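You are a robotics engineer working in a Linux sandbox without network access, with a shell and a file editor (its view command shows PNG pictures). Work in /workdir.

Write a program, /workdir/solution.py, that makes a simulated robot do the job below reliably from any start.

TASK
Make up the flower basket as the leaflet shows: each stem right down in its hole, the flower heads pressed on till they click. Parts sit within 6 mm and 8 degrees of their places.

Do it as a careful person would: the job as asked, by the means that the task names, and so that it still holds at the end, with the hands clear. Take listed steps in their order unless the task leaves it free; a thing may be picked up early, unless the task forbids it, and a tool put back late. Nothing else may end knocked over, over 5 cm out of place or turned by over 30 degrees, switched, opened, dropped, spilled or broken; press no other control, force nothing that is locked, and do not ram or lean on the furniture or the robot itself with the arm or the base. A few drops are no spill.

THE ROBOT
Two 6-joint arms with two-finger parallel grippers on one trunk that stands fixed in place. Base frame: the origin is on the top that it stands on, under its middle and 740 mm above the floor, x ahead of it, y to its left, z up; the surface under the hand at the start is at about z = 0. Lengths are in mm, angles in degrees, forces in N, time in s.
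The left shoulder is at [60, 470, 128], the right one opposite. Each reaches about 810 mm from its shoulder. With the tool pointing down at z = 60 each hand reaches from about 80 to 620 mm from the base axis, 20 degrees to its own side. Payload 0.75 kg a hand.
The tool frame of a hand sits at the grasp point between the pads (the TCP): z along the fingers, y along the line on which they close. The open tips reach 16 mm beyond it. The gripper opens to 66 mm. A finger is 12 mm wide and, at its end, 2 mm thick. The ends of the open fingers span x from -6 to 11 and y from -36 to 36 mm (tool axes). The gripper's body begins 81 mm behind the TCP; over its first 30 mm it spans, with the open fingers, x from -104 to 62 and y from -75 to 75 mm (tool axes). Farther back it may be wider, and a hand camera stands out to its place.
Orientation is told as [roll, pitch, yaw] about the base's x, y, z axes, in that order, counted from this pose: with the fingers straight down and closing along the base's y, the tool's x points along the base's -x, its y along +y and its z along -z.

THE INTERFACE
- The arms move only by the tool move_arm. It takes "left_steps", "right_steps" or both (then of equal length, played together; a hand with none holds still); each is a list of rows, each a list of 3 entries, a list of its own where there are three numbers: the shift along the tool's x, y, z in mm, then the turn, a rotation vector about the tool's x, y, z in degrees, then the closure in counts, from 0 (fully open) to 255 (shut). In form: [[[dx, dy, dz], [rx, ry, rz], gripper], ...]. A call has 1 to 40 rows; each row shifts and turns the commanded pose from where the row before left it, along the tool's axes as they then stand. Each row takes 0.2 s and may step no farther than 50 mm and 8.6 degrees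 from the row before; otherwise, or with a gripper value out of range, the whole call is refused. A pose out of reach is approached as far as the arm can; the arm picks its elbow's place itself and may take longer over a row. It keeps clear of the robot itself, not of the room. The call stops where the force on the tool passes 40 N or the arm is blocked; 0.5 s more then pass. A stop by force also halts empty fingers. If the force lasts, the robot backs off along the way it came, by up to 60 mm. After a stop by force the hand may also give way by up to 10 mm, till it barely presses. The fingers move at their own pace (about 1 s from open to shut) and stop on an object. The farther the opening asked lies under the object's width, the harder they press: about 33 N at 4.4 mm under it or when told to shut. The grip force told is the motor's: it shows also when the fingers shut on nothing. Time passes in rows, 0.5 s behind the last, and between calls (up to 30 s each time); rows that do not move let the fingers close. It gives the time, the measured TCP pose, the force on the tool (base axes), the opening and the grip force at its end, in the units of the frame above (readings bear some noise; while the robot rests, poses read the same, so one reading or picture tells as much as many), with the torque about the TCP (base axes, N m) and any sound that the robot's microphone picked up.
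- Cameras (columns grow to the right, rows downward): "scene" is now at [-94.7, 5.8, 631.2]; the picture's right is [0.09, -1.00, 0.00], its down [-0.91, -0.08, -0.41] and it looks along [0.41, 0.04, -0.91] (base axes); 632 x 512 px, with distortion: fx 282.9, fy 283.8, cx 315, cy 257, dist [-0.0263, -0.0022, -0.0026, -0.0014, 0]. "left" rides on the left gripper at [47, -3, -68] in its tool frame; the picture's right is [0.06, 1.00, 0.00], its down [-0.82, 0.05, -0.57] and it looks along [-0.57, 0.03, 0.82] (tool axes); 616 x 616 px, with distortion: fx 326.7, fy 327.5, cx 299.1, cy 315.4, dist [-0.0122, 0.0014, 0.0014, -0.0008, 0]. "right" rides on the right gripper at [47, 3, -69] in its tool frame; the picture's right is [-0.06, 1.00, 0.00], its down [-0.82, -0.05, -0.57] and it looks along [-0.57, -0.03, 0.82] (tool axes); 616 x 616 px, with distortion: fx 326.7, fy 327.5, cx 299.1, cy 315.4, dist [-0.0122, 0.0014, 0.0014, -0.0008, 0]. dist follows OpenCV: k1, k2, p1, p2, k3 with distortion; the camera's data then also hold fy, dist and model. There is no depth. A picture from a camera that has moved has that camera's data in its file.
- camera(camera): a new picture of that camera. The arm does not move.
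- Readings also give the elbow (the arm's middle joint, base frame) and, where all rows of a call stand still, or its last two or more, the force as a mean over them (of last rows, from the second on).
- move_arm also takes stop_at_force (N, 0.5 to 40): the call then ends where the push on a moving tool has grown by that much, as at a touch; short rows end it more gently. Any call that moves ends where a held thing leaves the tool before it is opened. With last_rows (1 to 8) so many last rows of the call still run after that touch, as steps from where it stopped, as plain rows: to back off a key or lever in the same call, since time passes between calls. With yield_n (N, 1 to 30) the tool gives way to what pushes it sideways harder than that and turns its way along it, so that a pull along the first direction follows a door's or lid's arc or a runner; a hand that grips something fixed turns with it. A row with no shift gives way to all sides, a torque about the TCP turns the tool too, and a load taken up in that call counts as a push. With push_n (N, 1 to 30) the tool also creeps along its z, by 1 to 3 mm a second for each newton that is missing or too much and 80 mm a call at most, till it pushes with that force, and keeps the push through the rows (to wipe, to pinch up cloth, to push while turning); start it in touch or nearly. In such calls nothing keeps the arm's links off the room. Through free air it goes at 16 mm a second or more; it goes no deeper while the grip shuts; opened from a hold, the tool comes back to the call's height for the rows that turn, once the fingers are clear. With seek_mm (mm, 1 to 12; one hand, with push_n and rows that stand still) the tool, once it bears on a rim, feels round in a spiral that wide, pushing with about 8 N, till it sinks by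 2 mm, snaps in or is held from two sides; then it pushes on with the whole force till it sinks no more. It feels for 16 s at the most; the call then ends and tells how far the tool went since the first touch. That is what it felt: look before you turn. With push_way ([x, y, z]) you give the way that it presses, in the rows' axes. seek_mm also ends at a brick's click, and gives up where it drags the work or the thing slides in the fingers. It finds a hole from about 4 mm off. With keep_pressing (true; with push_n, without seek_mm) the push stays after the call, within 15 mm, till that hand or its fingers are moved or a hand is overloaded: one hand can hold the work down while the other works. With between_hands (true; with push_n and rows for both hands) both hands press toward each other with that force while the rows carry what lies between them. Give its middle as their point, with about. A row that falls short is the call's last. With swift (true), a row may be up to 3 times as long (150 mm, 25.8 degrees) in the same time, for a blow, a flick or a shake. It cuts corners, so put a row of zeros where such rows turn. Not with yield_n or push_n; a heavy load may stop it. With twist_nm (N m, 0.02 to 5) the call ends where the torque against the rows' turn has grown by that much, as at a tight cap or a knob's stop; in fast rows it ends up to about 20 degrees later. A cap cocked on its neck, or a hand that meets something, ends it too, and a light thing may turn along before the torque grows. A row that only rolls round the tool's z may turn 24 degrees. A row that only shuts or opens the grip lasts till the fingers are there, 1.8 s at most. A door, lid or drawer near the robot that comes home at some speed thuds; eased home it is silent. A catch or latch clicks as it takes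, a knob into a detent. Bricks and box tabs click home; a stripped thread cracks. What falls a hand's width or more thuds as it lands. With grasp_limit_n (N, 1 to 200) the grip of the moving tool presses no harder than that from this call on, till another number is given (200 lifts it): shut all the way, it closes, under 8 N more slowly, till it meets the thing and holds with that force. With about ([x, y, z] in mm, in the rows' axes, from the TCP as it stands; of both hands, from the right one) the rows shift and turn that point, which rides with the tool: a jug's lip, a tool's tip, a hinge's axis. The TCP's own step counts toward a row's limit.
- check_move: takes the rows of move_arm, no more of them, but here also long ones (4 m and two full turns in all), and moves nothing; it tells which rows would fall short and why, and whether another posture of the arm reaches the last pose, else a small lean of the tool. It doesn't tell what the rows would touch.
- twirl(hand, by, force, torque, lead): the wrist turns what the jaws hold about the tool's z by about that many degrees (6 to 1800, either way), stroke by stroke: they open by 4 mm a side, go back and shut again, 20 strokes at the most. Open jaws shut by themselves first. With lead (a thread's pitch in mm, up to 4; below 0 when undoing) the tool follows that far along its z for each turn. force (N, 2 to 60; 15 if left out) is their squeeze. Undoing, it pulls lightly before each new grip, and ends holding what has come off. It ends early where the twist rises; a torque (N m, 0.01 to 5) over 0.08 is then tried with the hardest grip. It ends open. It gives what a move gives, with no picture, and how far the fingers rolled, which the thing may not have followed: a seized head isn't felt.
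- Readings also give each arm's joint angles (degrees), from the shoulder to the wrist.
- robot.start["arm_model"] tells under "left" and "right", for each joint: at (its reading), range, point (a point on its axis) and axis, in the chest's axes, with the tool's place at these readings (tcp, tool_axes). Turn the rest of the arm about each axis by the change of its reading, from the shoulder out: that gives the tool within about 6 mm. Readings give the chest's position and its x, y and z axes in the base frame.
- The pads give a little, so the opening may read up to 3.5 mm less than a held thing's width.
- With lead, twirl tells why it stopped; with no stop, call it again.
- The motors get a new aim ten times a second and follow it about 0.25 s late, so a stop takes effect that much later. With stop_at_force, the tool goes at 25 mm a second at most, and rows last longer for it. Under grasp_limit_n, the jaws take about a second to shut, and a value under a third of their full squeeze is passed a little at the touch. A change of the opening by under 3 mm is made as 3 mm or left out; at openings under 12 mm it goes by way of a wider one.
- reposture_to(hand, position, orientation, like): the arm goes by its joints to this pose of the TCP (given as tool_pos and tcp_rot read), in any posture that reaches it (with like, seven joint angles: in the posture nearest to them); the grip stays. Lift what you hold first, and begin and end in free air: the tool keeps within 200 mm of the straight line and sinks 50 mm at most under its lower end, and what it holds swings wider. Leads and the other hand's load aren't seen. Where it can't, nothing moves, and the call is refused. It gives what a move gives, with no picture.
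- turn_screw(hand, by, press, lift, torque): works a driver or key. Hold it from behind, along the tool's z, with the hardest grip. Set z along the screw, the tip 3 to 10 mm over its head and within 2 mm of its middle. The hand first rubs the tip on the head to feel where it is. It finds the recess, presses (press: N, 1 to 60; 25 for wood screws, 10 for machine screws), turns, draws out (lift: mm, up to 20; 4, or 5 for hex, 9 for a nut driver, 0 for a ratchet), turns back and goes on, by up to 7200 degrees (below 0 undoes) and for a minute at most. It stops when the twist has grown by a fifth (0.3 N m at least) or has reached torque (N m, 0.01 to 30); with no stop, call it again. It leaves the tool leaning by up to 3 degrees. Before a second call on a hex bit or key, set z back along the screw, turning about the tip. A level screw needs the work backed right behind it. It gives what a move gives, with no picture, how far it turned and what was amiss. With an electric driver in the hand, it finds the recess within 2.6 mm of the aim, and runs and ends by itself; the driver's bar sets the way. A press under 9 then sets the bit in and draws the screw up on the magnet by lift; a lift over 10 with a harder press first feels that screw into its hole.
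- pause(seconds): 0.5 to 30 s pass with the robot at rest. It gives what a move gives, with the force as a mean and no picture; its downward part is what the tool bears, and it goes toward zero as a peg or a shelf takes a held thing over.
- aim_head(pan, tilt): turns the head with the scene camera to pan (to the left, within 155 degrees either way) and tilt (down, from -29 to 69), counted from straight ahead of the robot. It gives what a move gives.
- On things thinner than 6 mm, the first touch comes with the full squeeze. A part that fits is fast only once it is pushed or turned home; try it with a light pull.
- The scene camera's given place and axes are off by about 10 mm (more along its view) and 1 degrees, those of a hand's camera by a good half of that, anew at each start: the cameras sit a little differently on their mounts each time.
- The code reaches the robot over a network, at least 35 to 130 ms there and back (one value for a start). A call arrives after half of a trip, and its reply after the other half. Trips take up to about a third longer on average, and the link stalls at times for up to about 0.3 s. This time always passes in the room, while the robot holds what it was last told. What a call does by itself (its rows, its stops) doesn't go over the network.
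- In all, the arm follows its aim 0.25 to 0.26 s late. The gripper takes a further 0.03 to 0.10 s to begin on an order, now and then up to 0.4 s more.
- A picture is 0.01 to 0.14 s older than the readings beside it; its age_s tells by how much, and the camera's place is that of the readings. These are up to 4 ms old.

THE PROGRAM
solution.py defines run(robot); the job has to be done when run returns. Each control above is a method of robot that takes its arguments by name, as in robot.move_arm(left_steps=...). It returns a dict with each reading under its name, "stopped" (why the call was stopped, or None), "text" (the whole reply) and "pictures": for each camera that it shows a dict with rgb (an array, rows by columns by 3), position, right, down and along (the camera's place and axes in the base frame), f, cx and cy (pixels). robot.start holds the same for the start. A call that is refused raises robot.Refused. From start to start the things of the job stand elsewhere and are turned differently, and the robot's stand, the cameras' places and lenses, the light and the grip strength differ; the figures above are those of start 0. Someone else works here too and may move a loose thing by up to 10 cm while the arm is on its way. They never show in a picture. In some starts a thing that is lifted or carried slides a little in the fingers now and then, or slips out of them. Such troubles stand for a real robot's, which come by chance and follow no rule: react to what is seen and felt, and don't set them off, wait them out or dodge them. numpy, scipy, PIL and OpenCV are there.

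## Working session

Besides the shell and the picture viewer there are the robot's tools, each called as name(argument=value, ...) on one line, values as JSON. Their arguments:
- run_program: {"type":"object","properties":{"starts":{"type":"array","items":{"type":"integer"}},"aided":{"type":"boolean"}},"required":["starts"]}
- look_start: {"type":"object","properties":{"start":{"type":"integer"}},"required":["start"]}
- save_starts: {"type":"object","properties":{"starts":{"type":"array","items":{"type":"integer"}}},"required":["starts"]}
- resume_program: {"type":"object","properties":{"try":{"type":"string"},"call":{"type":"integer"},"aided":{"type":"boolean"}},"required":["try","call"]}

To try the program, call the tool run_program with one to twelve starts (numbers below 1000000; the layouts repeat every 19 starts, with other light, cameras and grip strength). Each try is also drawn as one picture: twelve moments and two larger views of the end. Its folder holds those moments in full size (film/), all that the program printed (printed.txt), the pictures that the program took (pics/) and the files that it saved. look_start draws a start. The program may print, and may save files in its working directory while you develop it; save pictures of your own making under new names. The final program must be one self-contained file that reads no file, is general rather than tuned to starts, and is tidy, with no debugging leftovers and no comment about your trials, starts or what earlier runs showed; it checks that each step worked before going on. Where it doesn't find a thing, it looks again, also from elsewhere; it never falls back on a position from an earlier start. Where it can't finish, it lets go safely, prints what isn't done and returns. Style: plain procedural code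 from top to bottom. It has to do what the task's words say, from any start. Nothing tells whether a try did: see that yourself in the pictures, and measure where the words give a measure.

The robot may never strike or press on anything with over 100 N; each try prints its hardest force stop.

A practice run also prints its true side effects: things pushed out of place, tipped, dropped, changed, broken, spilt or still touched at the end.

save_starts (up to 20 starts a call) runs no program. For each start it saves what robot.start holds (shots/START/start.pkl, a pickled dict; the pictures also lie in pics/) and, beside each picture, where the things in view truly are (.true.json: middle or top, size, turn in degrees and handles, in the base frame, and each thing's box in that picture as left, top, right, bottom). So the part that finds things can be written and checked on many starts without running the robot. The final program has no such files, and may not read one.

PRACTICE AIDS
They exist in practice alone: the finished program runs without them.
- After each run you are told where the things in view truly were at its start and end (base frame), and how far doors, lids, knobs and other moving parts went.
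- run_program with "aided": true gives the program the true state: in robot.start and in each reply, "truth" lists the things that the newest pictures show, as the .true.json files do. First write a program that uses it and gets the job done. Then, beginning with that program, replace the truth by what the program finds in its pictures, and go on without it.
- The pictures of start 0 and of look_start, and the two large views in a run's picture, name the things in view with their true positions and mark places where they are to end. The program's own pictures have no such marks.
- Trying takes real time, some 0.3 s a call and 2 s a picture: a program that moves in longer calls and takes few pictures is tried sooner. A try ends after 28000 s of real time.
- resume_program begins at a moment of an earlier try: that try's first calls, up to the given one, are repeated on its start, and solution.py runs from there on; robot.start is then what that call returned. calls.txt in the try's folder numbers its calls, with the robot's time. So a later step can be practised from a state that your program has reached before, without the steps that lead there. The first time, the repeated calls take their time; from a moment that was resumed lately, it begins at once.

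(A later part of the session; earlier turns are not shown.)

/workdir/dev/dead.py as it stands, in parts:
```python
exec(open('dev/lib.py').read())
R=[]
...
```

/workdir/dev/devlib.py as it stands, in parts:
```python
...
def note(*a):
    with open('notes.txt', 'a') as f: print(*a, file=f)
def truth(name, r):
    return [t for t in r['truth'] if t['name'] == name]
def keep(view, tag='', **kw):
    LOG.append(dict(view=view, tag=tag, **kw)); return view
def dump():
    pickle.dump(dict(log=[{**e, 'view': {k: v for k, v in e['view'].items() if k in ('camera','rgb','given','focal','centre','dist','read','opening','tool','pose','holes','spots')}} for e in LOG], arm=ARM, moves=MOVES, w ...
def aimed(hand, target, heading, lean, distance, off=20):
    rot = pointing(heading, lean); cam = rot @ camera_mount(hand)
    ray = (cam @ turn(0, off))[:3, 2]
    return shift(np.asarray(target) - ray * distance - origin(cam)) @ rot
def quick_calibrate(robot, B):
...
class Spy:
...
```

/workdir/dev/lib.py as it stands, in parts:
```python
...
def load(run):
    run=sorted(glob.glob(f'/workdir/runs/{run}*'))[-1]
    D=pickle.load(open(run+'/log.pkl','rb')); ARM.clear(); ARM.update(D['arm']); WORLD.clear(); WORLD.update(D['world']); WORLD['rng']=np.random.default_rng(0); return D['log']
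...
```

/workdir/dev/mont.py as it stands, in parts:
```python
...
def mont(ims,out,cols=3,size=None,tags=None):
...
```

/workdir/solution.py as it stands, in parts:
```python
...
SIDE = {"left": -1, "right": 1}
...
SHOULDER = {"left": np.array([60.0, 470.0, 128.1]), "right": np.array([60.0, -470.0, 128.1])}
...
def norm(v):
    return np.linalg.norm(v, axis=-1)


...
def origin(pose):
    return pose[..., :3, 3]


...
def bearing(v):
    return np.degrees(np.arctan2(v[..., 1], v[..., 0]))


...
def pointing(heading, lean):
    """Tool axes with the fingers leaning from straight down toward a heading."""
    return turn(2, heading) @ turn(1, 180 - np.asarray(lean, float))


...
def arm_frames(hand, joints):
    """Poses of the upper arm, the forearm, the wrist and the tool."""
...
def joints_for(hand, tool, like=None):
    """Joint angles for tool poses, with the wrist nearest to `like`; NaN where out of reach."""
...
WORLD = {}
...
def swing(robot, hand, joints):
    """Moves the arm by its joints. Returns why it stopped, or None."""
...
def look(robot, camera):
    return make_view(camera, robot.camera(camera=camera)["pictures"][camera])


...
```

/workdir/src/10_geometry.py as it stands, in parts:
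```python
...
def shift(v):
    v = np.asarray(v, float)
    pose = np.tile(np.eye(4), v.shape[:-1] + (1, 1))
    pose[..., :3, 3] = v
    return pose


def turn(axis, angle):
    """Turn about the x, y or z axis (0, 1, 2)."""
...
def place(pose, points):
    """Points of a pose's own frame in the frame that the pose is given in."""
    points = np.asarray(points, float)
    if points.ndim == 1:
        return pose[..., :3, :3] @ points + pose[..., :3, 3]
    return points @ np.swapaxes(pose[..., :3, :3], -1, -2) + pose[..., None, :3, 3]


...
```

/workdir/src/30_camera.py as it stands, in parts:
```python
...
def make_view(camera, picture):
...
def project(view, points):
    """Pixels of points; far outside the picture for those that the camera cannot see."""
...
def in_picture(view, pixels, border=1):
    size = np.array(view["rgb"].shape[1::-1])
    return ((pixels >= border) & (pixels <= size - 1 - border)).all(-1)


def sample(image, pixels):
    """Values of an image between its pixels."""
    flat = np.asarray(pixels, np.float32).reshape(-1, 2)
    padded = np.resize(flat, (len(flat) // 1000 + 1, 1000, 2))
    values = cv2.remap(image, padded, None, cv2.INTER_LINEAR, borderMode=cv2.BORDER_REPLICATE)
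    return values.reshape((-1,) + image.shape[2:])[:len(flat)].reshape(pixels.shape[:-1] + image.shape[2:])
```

```bash
cd /workdir; cat dev/e14.py; cat dev/mont.py; ls start0/pics; cat shots/0/pics/000_scene.true.json | head -c 2500; ls runs
```

```text
GRIP=np.array([3,0,9.])
def run(robot):
    robot=Spy(robot)
    try: go(robot)
    finally: dump()
def go(robot):
    tb=truth('foam-filled basket',robot.start)[0]; B=np.array(tb['centre'])
    quick_calibrate(robot,B); Bk=WORLD['basket']; off=np.r_[origin(Bk)[:2]-B[:2],0]
    H=place(Bk,HOLES)
    def state(h,tag): note(tag,place(tool_now(h),GRIP),'F',ARM[h]['force'],'w',ARM[h]['width'],[k for k in robot.last if 'sound' in k])
    def tr(c,name,p,tag='x'):
        keep(look(robot,c),tag,truth=robot.last['truth']); t=near_truth(robot.last,name,p); note('     ',name,t and (t['centre'],t['tilt'],t['foot_top_z'])); return t
    def pose(p,az,lean): return shift(p)@pointing(az,lean)@shift(-GRIP)
    def pick(h,p,az,lean,opening,squeeze=200):
        G=pose(p,az,lean)
        swing(robot,h,joints_for(h,shift([0,0,70])@G@shift([0,0,-30]))); set_opening(robot,h,opening); move_straight(robot,h,G@shift([0,0,-30]),12); keep(look(robot,h),'pre',truth=robot.last['truth']); move_straight(robot,h,G,6); nudge(robot,h,GRIP,p); state(h,'at grasp')
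        set_opening(robot,h,0,squeeze); state(h,'closed'); keep(look(robot,h),'closed',truth=robot.last['truth'])
        move_straight(robot,h,shift([0,0,40])@G,5)
        move_straight(robot,h,pose(np.r_[p[:2],215],az,lean),20)
    def put(h,name,p,az,lean,target,depth,obs=None):
        G=pose(p,az,lean)
        move_straight(robot,h,shift([0,0,35])@G,20); move_straight(robot,h,G,6); nudge(robot,h,GRIP,p)
        t=tr(h,name,p,'over'); p=np.r_[(place(tool_now(h),GRIP)+target-t['centre'])[:2],p[2]]
        nudge(robot,h,GRIP,p); nudge(robot,h,GRIP,p); state(h,'corrected');  tr(h,name,p,'over')
        if obs: keep(look(robot,obs),'obs',truth=robot.last['truth'])
        for d in depth:
            nudge(robot,h,GRIP,p-[0,0,d]); state(h,f'down {d}'); tr(h,name,p,'down')
        if obs: keep(look(robot,obs),'obs',truth=robot.last['truth'])
        q=joints_now(h); ARM[h]['aim']=q; f0=0; n=WORLD['snaps']
        for f in (3,6,9,12):
            follow(robot,h,[q]*3,forces=-np.outer(np.linspace(f0,f,3),UP)); f0=f; state(h,f'held load {f}')
            if WORLD['snaps']>n: break
        tr(h,name,p,'down')
        q=joints_now(h); ARM[h]['aim']=q; ARM[h]['play']*=0; follow(robot,h,[q])
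        set_opening(robot,h,min(66,ARM[h]['width']+20)); state(h,'open')
        move_straight(robot,h,shift([0,0,25])@tool_now(h)@shift([0,0,-20]),8); return tr(h,name,p,'released')
    def press(h,name,t,az,lean,opening):
        top=np.r_[t['centre'][:2]+off[:2]*.7,t['foot_top_z'][1]]; tip=np.array([8,0,16.])
        G=shift(top)@pointing(az,lean)@shift(-tip)
        set_opening(robot,h,opening); move_straight(robot,h,shift([0,0,12])@G,6)
        for z in (6,2,-2): nudge(robot,h,tip,top+[0,0,z])
        state(h,'touch'); tr(h,name,top,'touch'); keep(look(robot,'right'),'obs',truth=robot.last['truth'])
        q=joints_now(h); ARM[h]['aim']=q; f0=0
        for f in (4,8,12,16,20,24,27):
            follow(robot,h,[q]*4,forces=-np.outer(np.linspace(f0,f,4),UP)); f0=f; state(h,f'load {f}')
            if 'snap' in robot.last['text']: break
        tr(h,name,top,'pressed'); q=joints_now(h); ARM[h]['aim']=q
        follow(robot,h,[q]*4,forces=-np.outer(np.linspace(f0,0,4),UP)); move_straight(robot,h,shift([0,0,40])@G,6); tr(h,name,top,'after'); keep(look(robot,'right'),'obs',truth=robot.last['truth'])
    S=sorted([t['centre'] for t in truth('short stem',robot.start)],key=lambda c:-c[1])
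    k2,k=4+np.argsort(H[4:7,1])[[0,2]]; h='right'
    move_straight(robot,'left',aimed('left',H[0]+[0,0,30],-60,45,270,15),25)
    pick(h,np.r_[S[0][:2],4+65]+off*.5,35,34,36)
    t1=put(h,'short stem',np.r_[H[k][:2],55+65+8],60,34,H[k]-off,(5,12,41))
    move_straight(robot,h,pose([340,-120,250],30,25),25)
    pick(h,np.r_[S[1][:2],4+65]+off*.5,20,30,36)
    t2=put(h,'short stem',np.r_[H[k2][:2],55+65+8],55,30,H[k2]-off,(5,12,41))
    move_straight(robot,h,pose([340,-120,280],55,35),25)
    move_straight(robot,h,aimed(h,H[0]+[0,0,70],65,55,250,15),25)
    h='left'
    C=sorted([t['centre'] for t in truth('cosmos head',robot.start)],key=lambda c:c[1])
    for c,ts,sq in ((C[0],t2,200),(C[1],t1,20)):
        pick(h,np.r_[c[:2],4+22]+off*.5,-35,30,66,sq); n=WORLD['snaps']
        t=put(h,'cosmos head',np.r_[ts['centre'][:2]+off[:2],ts['foot_top_z'][1]+22+8],-55,30,np.array(ts['centre']),(4,8,11,14),'right')
        if WORLD['snaps']==n: press(h,'cosmos head',t,-55,25,0)
        move_straight(robot,h,pose([330,150,240],-35,25),25)
import sys,pickle,numpy as np
from PIL import Image, ImageDraw
def mont(ims,out,cols=3,size=None,tags=None):
    ims=[Image.fromarray(i) if isinstance(i,np.ndarray) else i for i in ims]
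    if size: ims=[i.resize((size,int(size*i.height/i.width)),Image.LANCZOS) for i in ims]
    w=max(i.width for i in ims); h=max(i.height for i in ims)
    cols=min(cols,len(ims))
    W=Image.new('RGB',(w*cols,h*((len(ims)+cols-1)//cols)))
    for k,im in enumerate(ims):
        W.paste(im,((k%cols)*w,(k//cols)*h))
        if tags: ImageDraw.Draw(W).text(((k%cols)*w+4,(k//cols)*h+4),str(tags[k]),fill=(255,0,255))
    W.save(out)
if __name__=='__main__':
    L=pickle.load(open(sys.argv[1]+'/log.pkl','rb'))
    idx=[int(a) for a in sys.argv[2].split(',')] if sys.argv[2]!='all' else range(len(L))
    size=int(sys.argv[3]) if len(sys.argv)>3 else None
    cols=int(sys.argv[4]) if len(sys.argv)>4 else 3
    mont([L[i]['pic']['rgb'] for i in idx],'/tmp/m.png',cols,size or None,[f"{i} {L[i]['cam']} {L[i]['tag']}" for i in idx])
000_left.json
000_left.png
000_right.json
000_right.png
000_scene.json
000_scene.png
{"time_s": 0.0, "things": [{"name": "foam-filled basket", "centre": [270.0, 28.0, 31.0], "size": [160.0, 158.0, 62.0], "yaw": 157.0, "tilt": 0, "foot_top_z": [0.0, 62.0], "box": [280, 185, 348, 250]}, {"name": "short stem", "centre": [262.0, -143.0, 44.0], "size": [12.0, 12.0, 79.0], "yaw": -84.0, "tilt": 0, "foot_top_z": [4.0, 83.0], "box": [383, 215, 391, 228]}, {"name": "long stem", "centre": [320.0, -137.0, 59.0], "size": [12.0, 12.0, 109.0], "yaw": -84.0, "tilt": 0, "foot_top_z": [4.0, 113.0], "box": [380, 186, 391, 208]}, {"name": "leaf sprig", "centre": [453.0, -177.0, 10.0], "size": [30.0, 29.0, 88.0], "yaw": -153.0, "tilt": 80, "foot_top_z": [-18.0, 38.0], "box": [377, 163, 409, 178]}, {"name": "short stem", "centre": [267.0, -198.0, 44.0], "size": [12.0, 12.0, 79.0], "yaw": -84.0, "tilt": 0, "foot_top_z": [4.0, 83.0], "box": [405, 215, 414, 228]}, {"name": "long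 stem", "centre": [325.0, -192.0, 59.0], "size": [12.0, 12.0, 109.0], "yaw": -84.0, "tilt": 0, "foot_top_z": [4.0, 113.0], "box": [402, 186, 415, 207]}, {"name": "leaf sprig", "centre": [336.0, -301.0, 48.0], "size": [30.0, 29.0, 88.0], "yaw": -84.0, "tilt": 0, "foot_top_z": [4.0, 92.0], "box": [445, 188, 462, 208]}, {"name": "short stem", "centre": [273.0, -252.0, 44.0], "size": [12.0, 12.0, 79.0], "yaw": -84.0, "tilt": 0, "foot_top_z": [4.0, 83.0], "box": [427, 215, 438, 228]}, {"name": "long stem", "centre": [330.0, -247.0, 59.0], "size": [12.0, 12.0, 109.0], "yaw": -84.0, "tilt": 0, "foot_top_z": [4.0, 113.0], "box": [423, 186, 439, 208]}, {"name": "leaf sprig", "centre": [388.0, -241.0, 48.0], "size": [30.0, 29.0, 88.0], "yaw": -84.0, "tilt": 0, "foot_top_z": [4.0, 92.0], "box": [419, 169, 434, 189]}, {"name": "lily", "centre": [382.0, -187.0, 89.0], "size": [44.0, 44.0, 170.0], "yaw": -84.0, "tilt": 1, "foot_top_z": [4.0, 174.0], "box": [398, 141, 426, 189]}, {"name": "cosmos head", "centre": [289.0, 359.0, 17.0], "size": [46.0, 46.0, 25.0], "yaw": -94.0, "tilt": 0, "foot_top_z": [4.0, 29.0], "box": [175, 194, 194, 210]}, {"name": "pompom head", "centre": [363.0, 353.0, 24.0], "size": [32.0, 32.0, 40.0], "yaw": -94.0, "tilt": 0, "foot_top_z": [4.0, 44.0], "box": [187, 173, 201, 187]}, {"name": "cosmos head", "centre": [284.0, 289.0, 17.0], "size": [46.0, 46.0, 25.0], "yaw": -94.0, "tilt": 0, "foot_top_z": [4.0, 29.0], "box": [201, 199, 220, 214]}, {"name": "pompom head", "centre": [357.0, 283.0, 24.0], "size": [32.0, 32.0, 40.0], "yaw": -94.0, "tilt": 0, "foot_top_z": [4.0, 44.0], "b002_start11
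003_start2
004_start10
005_start2
006_start2
006_start8
007_start13
007_start15
007_start2
007_start3
007_start6
007_start9
008_start8
009_start8
010_start8
011_start8
012_start8
013_start8
014_start21
015_start21
016_start21
017_start27
```

View /workdir/start0/pics/000_scene.png

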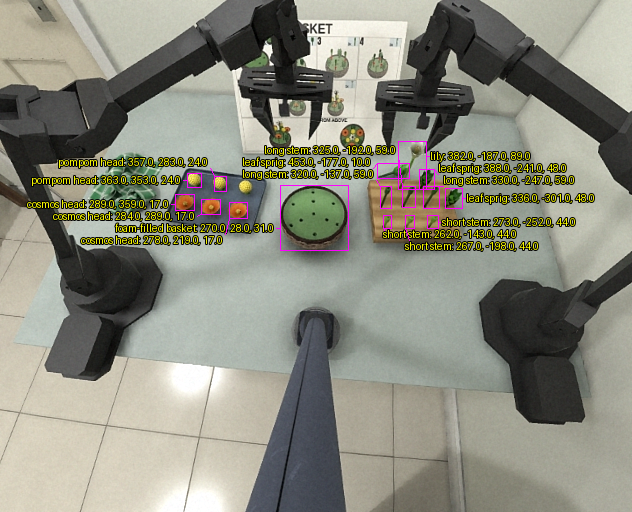

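View /workdir/shots/0/pics/000_right.png

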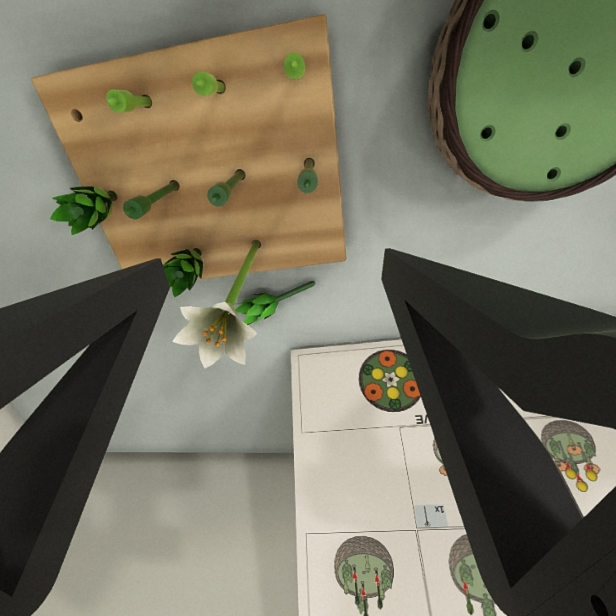

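```bash
cd /workdir
cat > dev/f1.py <<'E'
exec(open('dev/lib.py').read())
L=load('016')
print([(i,e['view']['camera'][0],e['tag']) for i,e in enumerate(L)])
def ortho(v,pose,hx,hy,res):
    y,x=np.meshgrid(np.arange(hy,-hy,-res),np.arange(-hx,hx,res),indexing='ij')
    im=sample(v['rgb'],project(v,place(pose,np.stack([x,y,0*x],-1).reshape(-1,3)).reshape(x.shape+(3,)))).copy()
    for k in range(-200,201,20):
        X=int((k+hx)/res);Y=int((hy-k)/res)
        cv2.line(im,(X,0),(X,12),(255,0,0)); cv2.putText(im,str(k),(X-8,22),0,.3,(255,0,0)); cv2.line(im,(0,Y),(12,Y),(255,0,0)); cv2.putText(im,str(k),(14,Y+3),0,.3,(255,0,0))
    return im
def best(pose,hx,hy,n=3):
    c=place(pose,np.array([[a*hx,b*hy,0] for a in np.linspace(-1,1,5) for b in np.linspace(-1,1,5)]))
    s=[(in_picture(e['view'],project(e['view'],c))&(project(e['view'],c)[:,1]<380)).sum() for e in L]
    return np.argsort(s)[::-1][:n]
R=shift([327,-201,34])@turn(2,-85);T=shift([308,265,14])@turn(2,-86)
ims=[ortho(L[i]['view'],R,140,110,.55) for i in best(R,110,80)]+[ortho(L[i]['view'],T,140,110,.55) for i in best(T,110,80)]
mont(ims,'/tmp/m.png',3)
E
python dev/f1.py
```

```text
[(0, 'l', 'cal'), (1, 'l', 'cal'), (2, 'l', 'cal'), (3, 'l', 'cal'), (4, 'l', 'cal'), (5, 'l', 'cal'), (6, 'l', 'cal'), (7, 'r', 'cal'), (8, 'r', 'cal'), (9, 'r', 'cal'), (10, 'r', 'cal'), (11, 'r', 'cal'), (12, 'r', 'cal'), (13, 'r', 'cal'), (14, 'r', 'pre'), (15, 'r', 'closed'), (16, 'r', 'over'), (17, 'r', 'over'), (18, 'l', 'obs'), (19, 'r', 'down'), (20, 'r', 'down'), (21, 'r', 'down'), (22, 'r', 'down'), (23, 'l', 'obs'), (24, 'r', 'released'), (25, 'r', 'pre'), (26, 'r', 'closed'), (27, 'r', 'over'), (28, 'r', 'over'), (29, 'l', 'obs'), (30, 'r', 'down'), (31, 'r', 'down'), (32, 'r', 'down'), (33, 'r', 'down'), (34, 'l', 'obs'),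 (35, 'r', 'released'), (36, 'l', 'pre'), (37, 'l', 'closed'), (38, 'l', 'over'), (39, 'l', 'over'), (40, 'r', 'obs'), (41, 'l', 'down'), (42, 'l', 'down'), (43, 'l', 'down'), (44, 'l', 'down'), (45, 'r', 'obs'), (46, 'l', 'released'), (47, 'l', 'touch'), (48, 'r', 'obs'), (49, 'l', 'pressed'), (50, 'l', 'after'), (51, 'r', 'obs'), (52, 'l', 'pre'), (53, 'l', 'closed'), (54, 'l', 'over'), (55, 'l', 'over'), (56, 'r', 'obs'), (57, 'l', 'down'), (58, 'l', 'down'), (59, 'l', 'down'), (60, 'l', 'down'), (61, 'r', 'obs'), (62, 'l', 'released'), (63, 'l', 'touch'), (64, 'r', 'obs'), (65, 'l', 'pressed'), (66, 'l', 'after'), (67, 'r', 'obs')]
```

View /tmp/m.png

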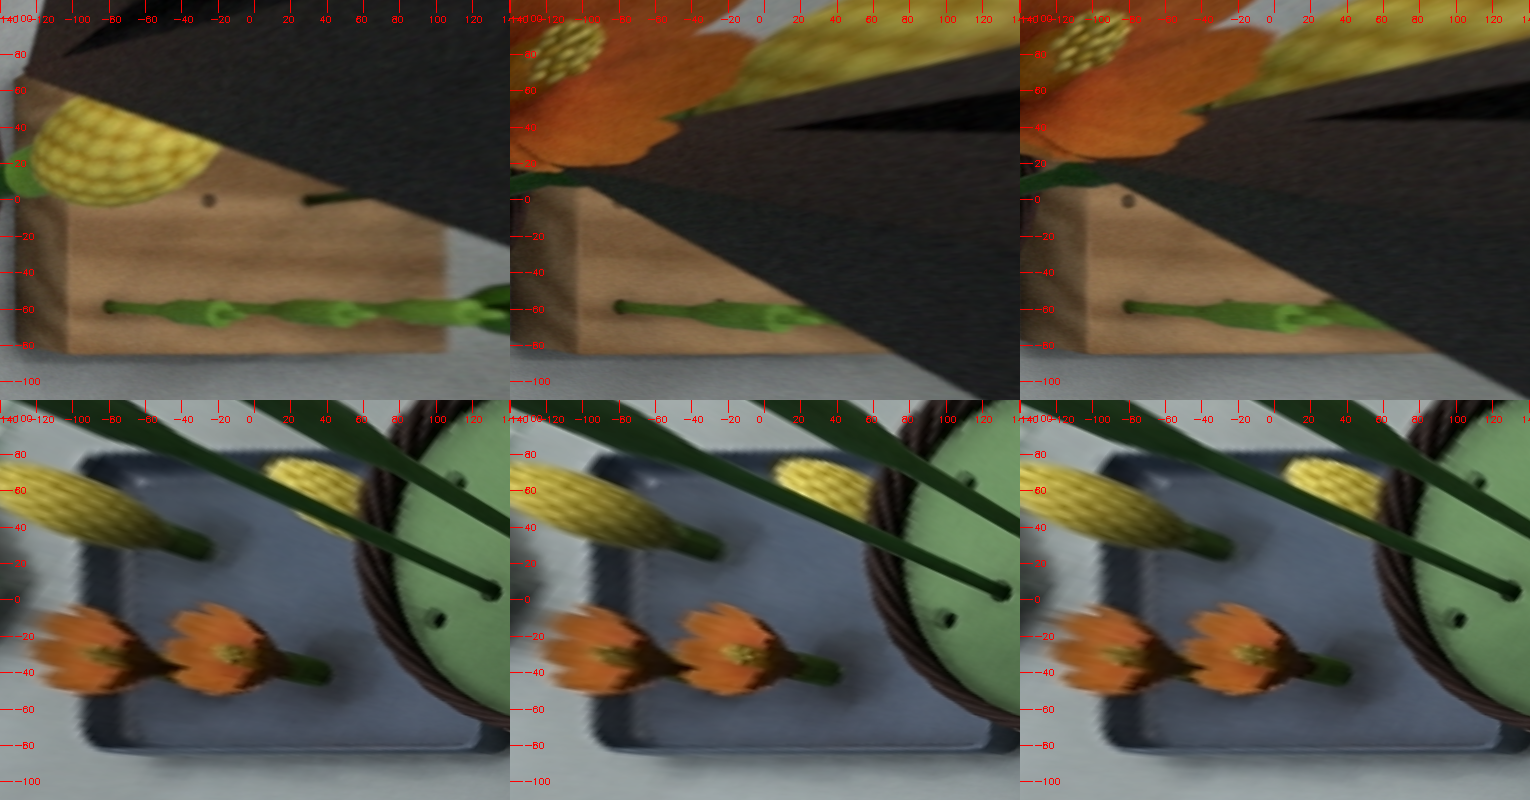

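```bash
cd /workdir; cat > dev/f2.py <<'E'
exec(open('dev/lib.py').read())
import json
ims=[]
for s in (2,3,6,9,13,15):
    L=pickle.load(open(glob.glob(f'runs/007_start{s}')[0]+'/log.pkl','rb'))
    e=[e for e in L if e['cam']=='scene'][0]
    ims.append(e['pic']['rgb'][:330,130:632])
mont(ims,'/tmp/m.png',3)
for s in range(19):
    S=pickle.load(open(f'shots/{s}/start.pkl','rb'))
    T=json.load(open(f'shots/{s}/pics/000_scene.true.json'))['things']
    print(s,[(t['name'][:7],t['centre'],t['yaw']) for t in T if t['name'] in('stem block','bloom tray','foam-filled basket') or 'leafl' in t['name']], [t['name'] for t in T if t['name'] not in ('stem block','bloom tray','foam-filled basket','short stem','long stem','leaf sprig','lily','cosmos head','pompom head')])
E
python dev/f2.py
```

```text
0 [('foam-fi', [270.0, 28.0, 31.0], 157.0)] []
1 [('foam-fi', [274.0, -11.0, 31.0], -86.0)] []
2 [('foam-fi', [314.0, 40.0, 31.0], -90.0)] []
3 [('foam-fi', [327.0, 48.0, 31.0], -88.0)] []
4 [('foam-fi', [323.0, 31.0, 31.0], -89.0)] []
5 [('foam-fi', [327.0, 31.0, 31.0], 77.0)] []
6 [('foam-fi', [338.0, -6.0, 31.0], -92.0)] []
7 [('foam-fi', [304.0, 37.0, 31.0], -98.0)] []
8 [('foam-fi', [334.0, 6.0, 31.0], -161.0)] []
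9 [('foam-fi', [324.0, -83.0, 31.0], -97.0)] []
10 [('foam-fi', [266.0, 9.0, 31.0], -106.0)] []
11 [('foam-fi', [302.0, -75.0, 31.0], 100.0)] []
12 [('foam-fi', [279.0, -35.0, 31.0], -87.0)] []
13 [('foam-fi', [335.0, 16.0, 31.0], -93.0)] []
14 [('foam-fi', [302.0, 32.0, 31.0], -84.0)] []
15 [('foam-fi', [293.0, 26.0, 31.0], 110.0)] []
16 [('foam-fi', [286.0, -74.0, 31.0], -26.0)] []
17 [('foam-fi', [272.0, 20.0, 31.0], -107.0)] []
18 [('foam-fi', [283.0, 15.0, 31.0], -100.0)] []
```

View /tmp/m.png

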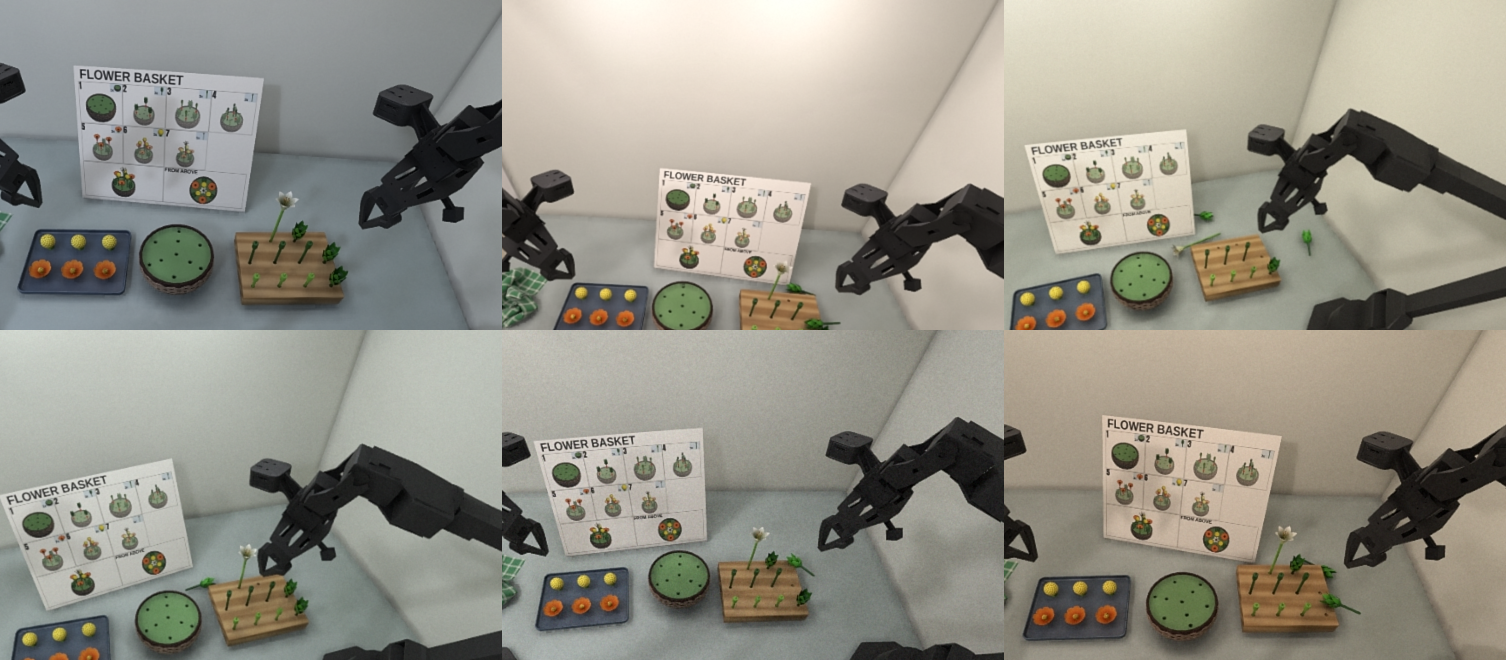

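```bash
cd /workdir; cat > dev/f3.py <<'E'
exec(open('dev/lib.py').read())
C={2:[(74,66),(264,78),(246,212),(83,198)],6:[(1025-1004,144),(1187-1004,130),(1196-1004,235),(1054-1004,253)],13:[(535-502,440-330),(703-502,428-330),(707-502,541-330),(564-502,556-330)],15:[(1102-1004,415-330),(1281-1004,436-330),(1257-1004,561-330),(1104-1004,538-330)],3:[(660-502,168),(811-502,182),(796-502,284),(654-502,268)]}
ims=[]
for s,c in C.items():
    L=pickle.load(open(glob.glob(f'runs/007_start{s}')[0]+'/log.pkl','rb'))
    e=[e for e in L if e['cam']=='scene'][0]; v=make_view('scene',e['pic']); c=np.array(c)+[130,0]
    def P(x): return shift([x[0],x[1],0])@turn(2,x[2])@turn(1,x[3])
    def f(x): return (project(v,place(P(x),np.array([[0,x[4]/2,x[5]],[0,-x[4]/2,x[5]],[0,-x[4]/2,0],[0,x[4]/2,0]])))-c).ravel()
    r=least_squares(f,[450,0,0,20,350,280]); print(s,r.x,abs(r.fun).max())
    z,y=np.meshgrid(np.linspace(r.x[5],0,380),np.linspace(r.x[4]/2,-r.x[4]/2,500),indexing='ij')
    ims.append(sample(v['rgb'],project(v,place(P(r.x),np.stack([0*y,y,z],-1).reshape(-1,3)).reshape(380,500,3))))
mont(ims[:3],'/tmp/m.png',3)
E
python dev/f3.py
```

```text
2 [503.77 110.48  -1.95  31.32 425.64 303.09] 0.29513938261155204
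6 [514.94   6.75  -6.13  31.45 427.83 300.66] 0.329830566324091
13 [465.92 130.31   5.49  33.67 428.75 303.74] 0.5118819111856681
15 [465.27  50.74  -9.28  31.81 428.24 303.34] 0.8968447924999623
3 [474.21 -59.48  -3.66  38.26 447.23 307.03] 1.0766360203703016
```

View /tmp/m.png

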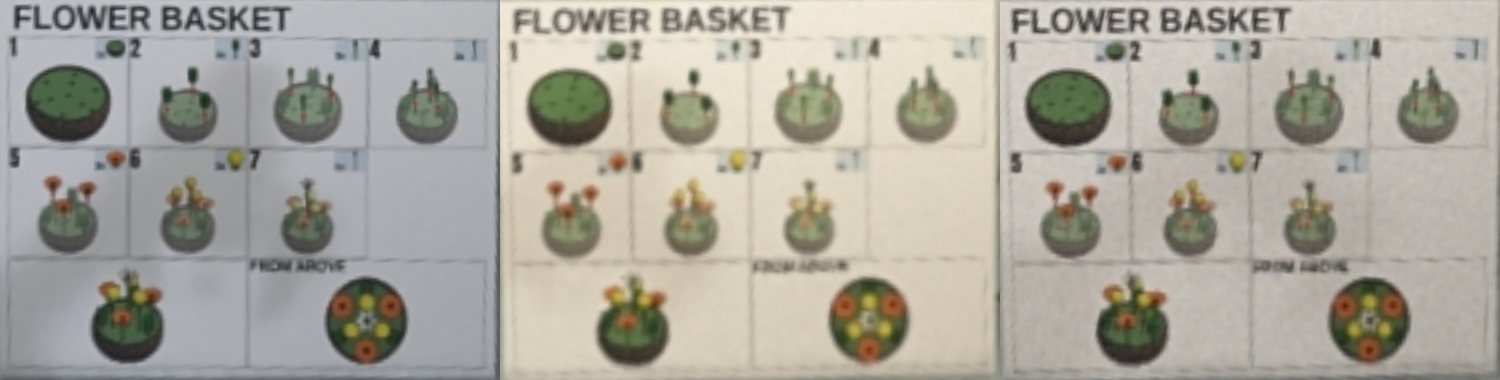

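```bash
cd /workdir
cat > dev/e15.py <<'E'
def run(robot):
    robot=Spy(robot)
    try: go(robot)
    finally: dump()
def go(robot):
    tb=truth('foam-filled basket',robot.start)[0]; B=np.array(tb['centre'])
    quick_calibrate(robot,B)
    def snap(c,tag): keep(look(robot,c),tag,truth=robot.last['truth']); return robot.last['truth']
    def visit(h,T,tag):
        q=joints_for(h,T)
        if np.isnan(q).any() or abs(origin(arm_frames(h,q)[1])[1])>485 or abs(T[1,3])>440: note('skip',tag,origin(T)); return []
        swing(robot,h,q); return snap(h,tag)
    for h,s in SIDE.items(): swing(robot,h,joints_for(h,shift([300,-s*430,330])@pointing(s*10,20)))
    seen=snap('scene','scene'); WORLD['truth0']=robot.start['truth']
    for x,y,z,a,l in [(330,230,280,0,0),(260,330,280,-30,15),(330,370,280,-80,5)]: visit('left',shift([x,y,z])@pointing(a,l),'survey')
    swing(robot,'left',joints_for('left',shift([300,430,330])@pointing(-10,20)))
    for x,y,z,a,l in [(330,-220,300,0,0),(250,-300,290,25,15),(370,-350,300,90,0),(380,-120,300,-60,0),(450,-300,300,10,0)]: seen=seen+visit('right',shift([x,y,z])@pointing(a,l),'survey')
    done=[]
    for t in seen:
        c=np.array(t['centre'])
        if t['tilt']>20 and t['name'] in('leaf sprig','lily') and all(norm(c-d)>25 for d in done):
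            done.append(c); a0=bearing(c-SHOULDER['right'])
            for da in (0,60):
                T=aimed('right',c,a0+da,10,330,18); T[2,3]=max(T[2,3],250); visit('right',T,'close')
    visit('right',shift([300,-260,260])@pointing(35,25),'survey')
E
cat src/[1-4]*.py dev/devlib.py dev/e15.py > solution.py; python -c "import ast;ast.parse(open('solution.py').read())"
```

```text
(no output)
```

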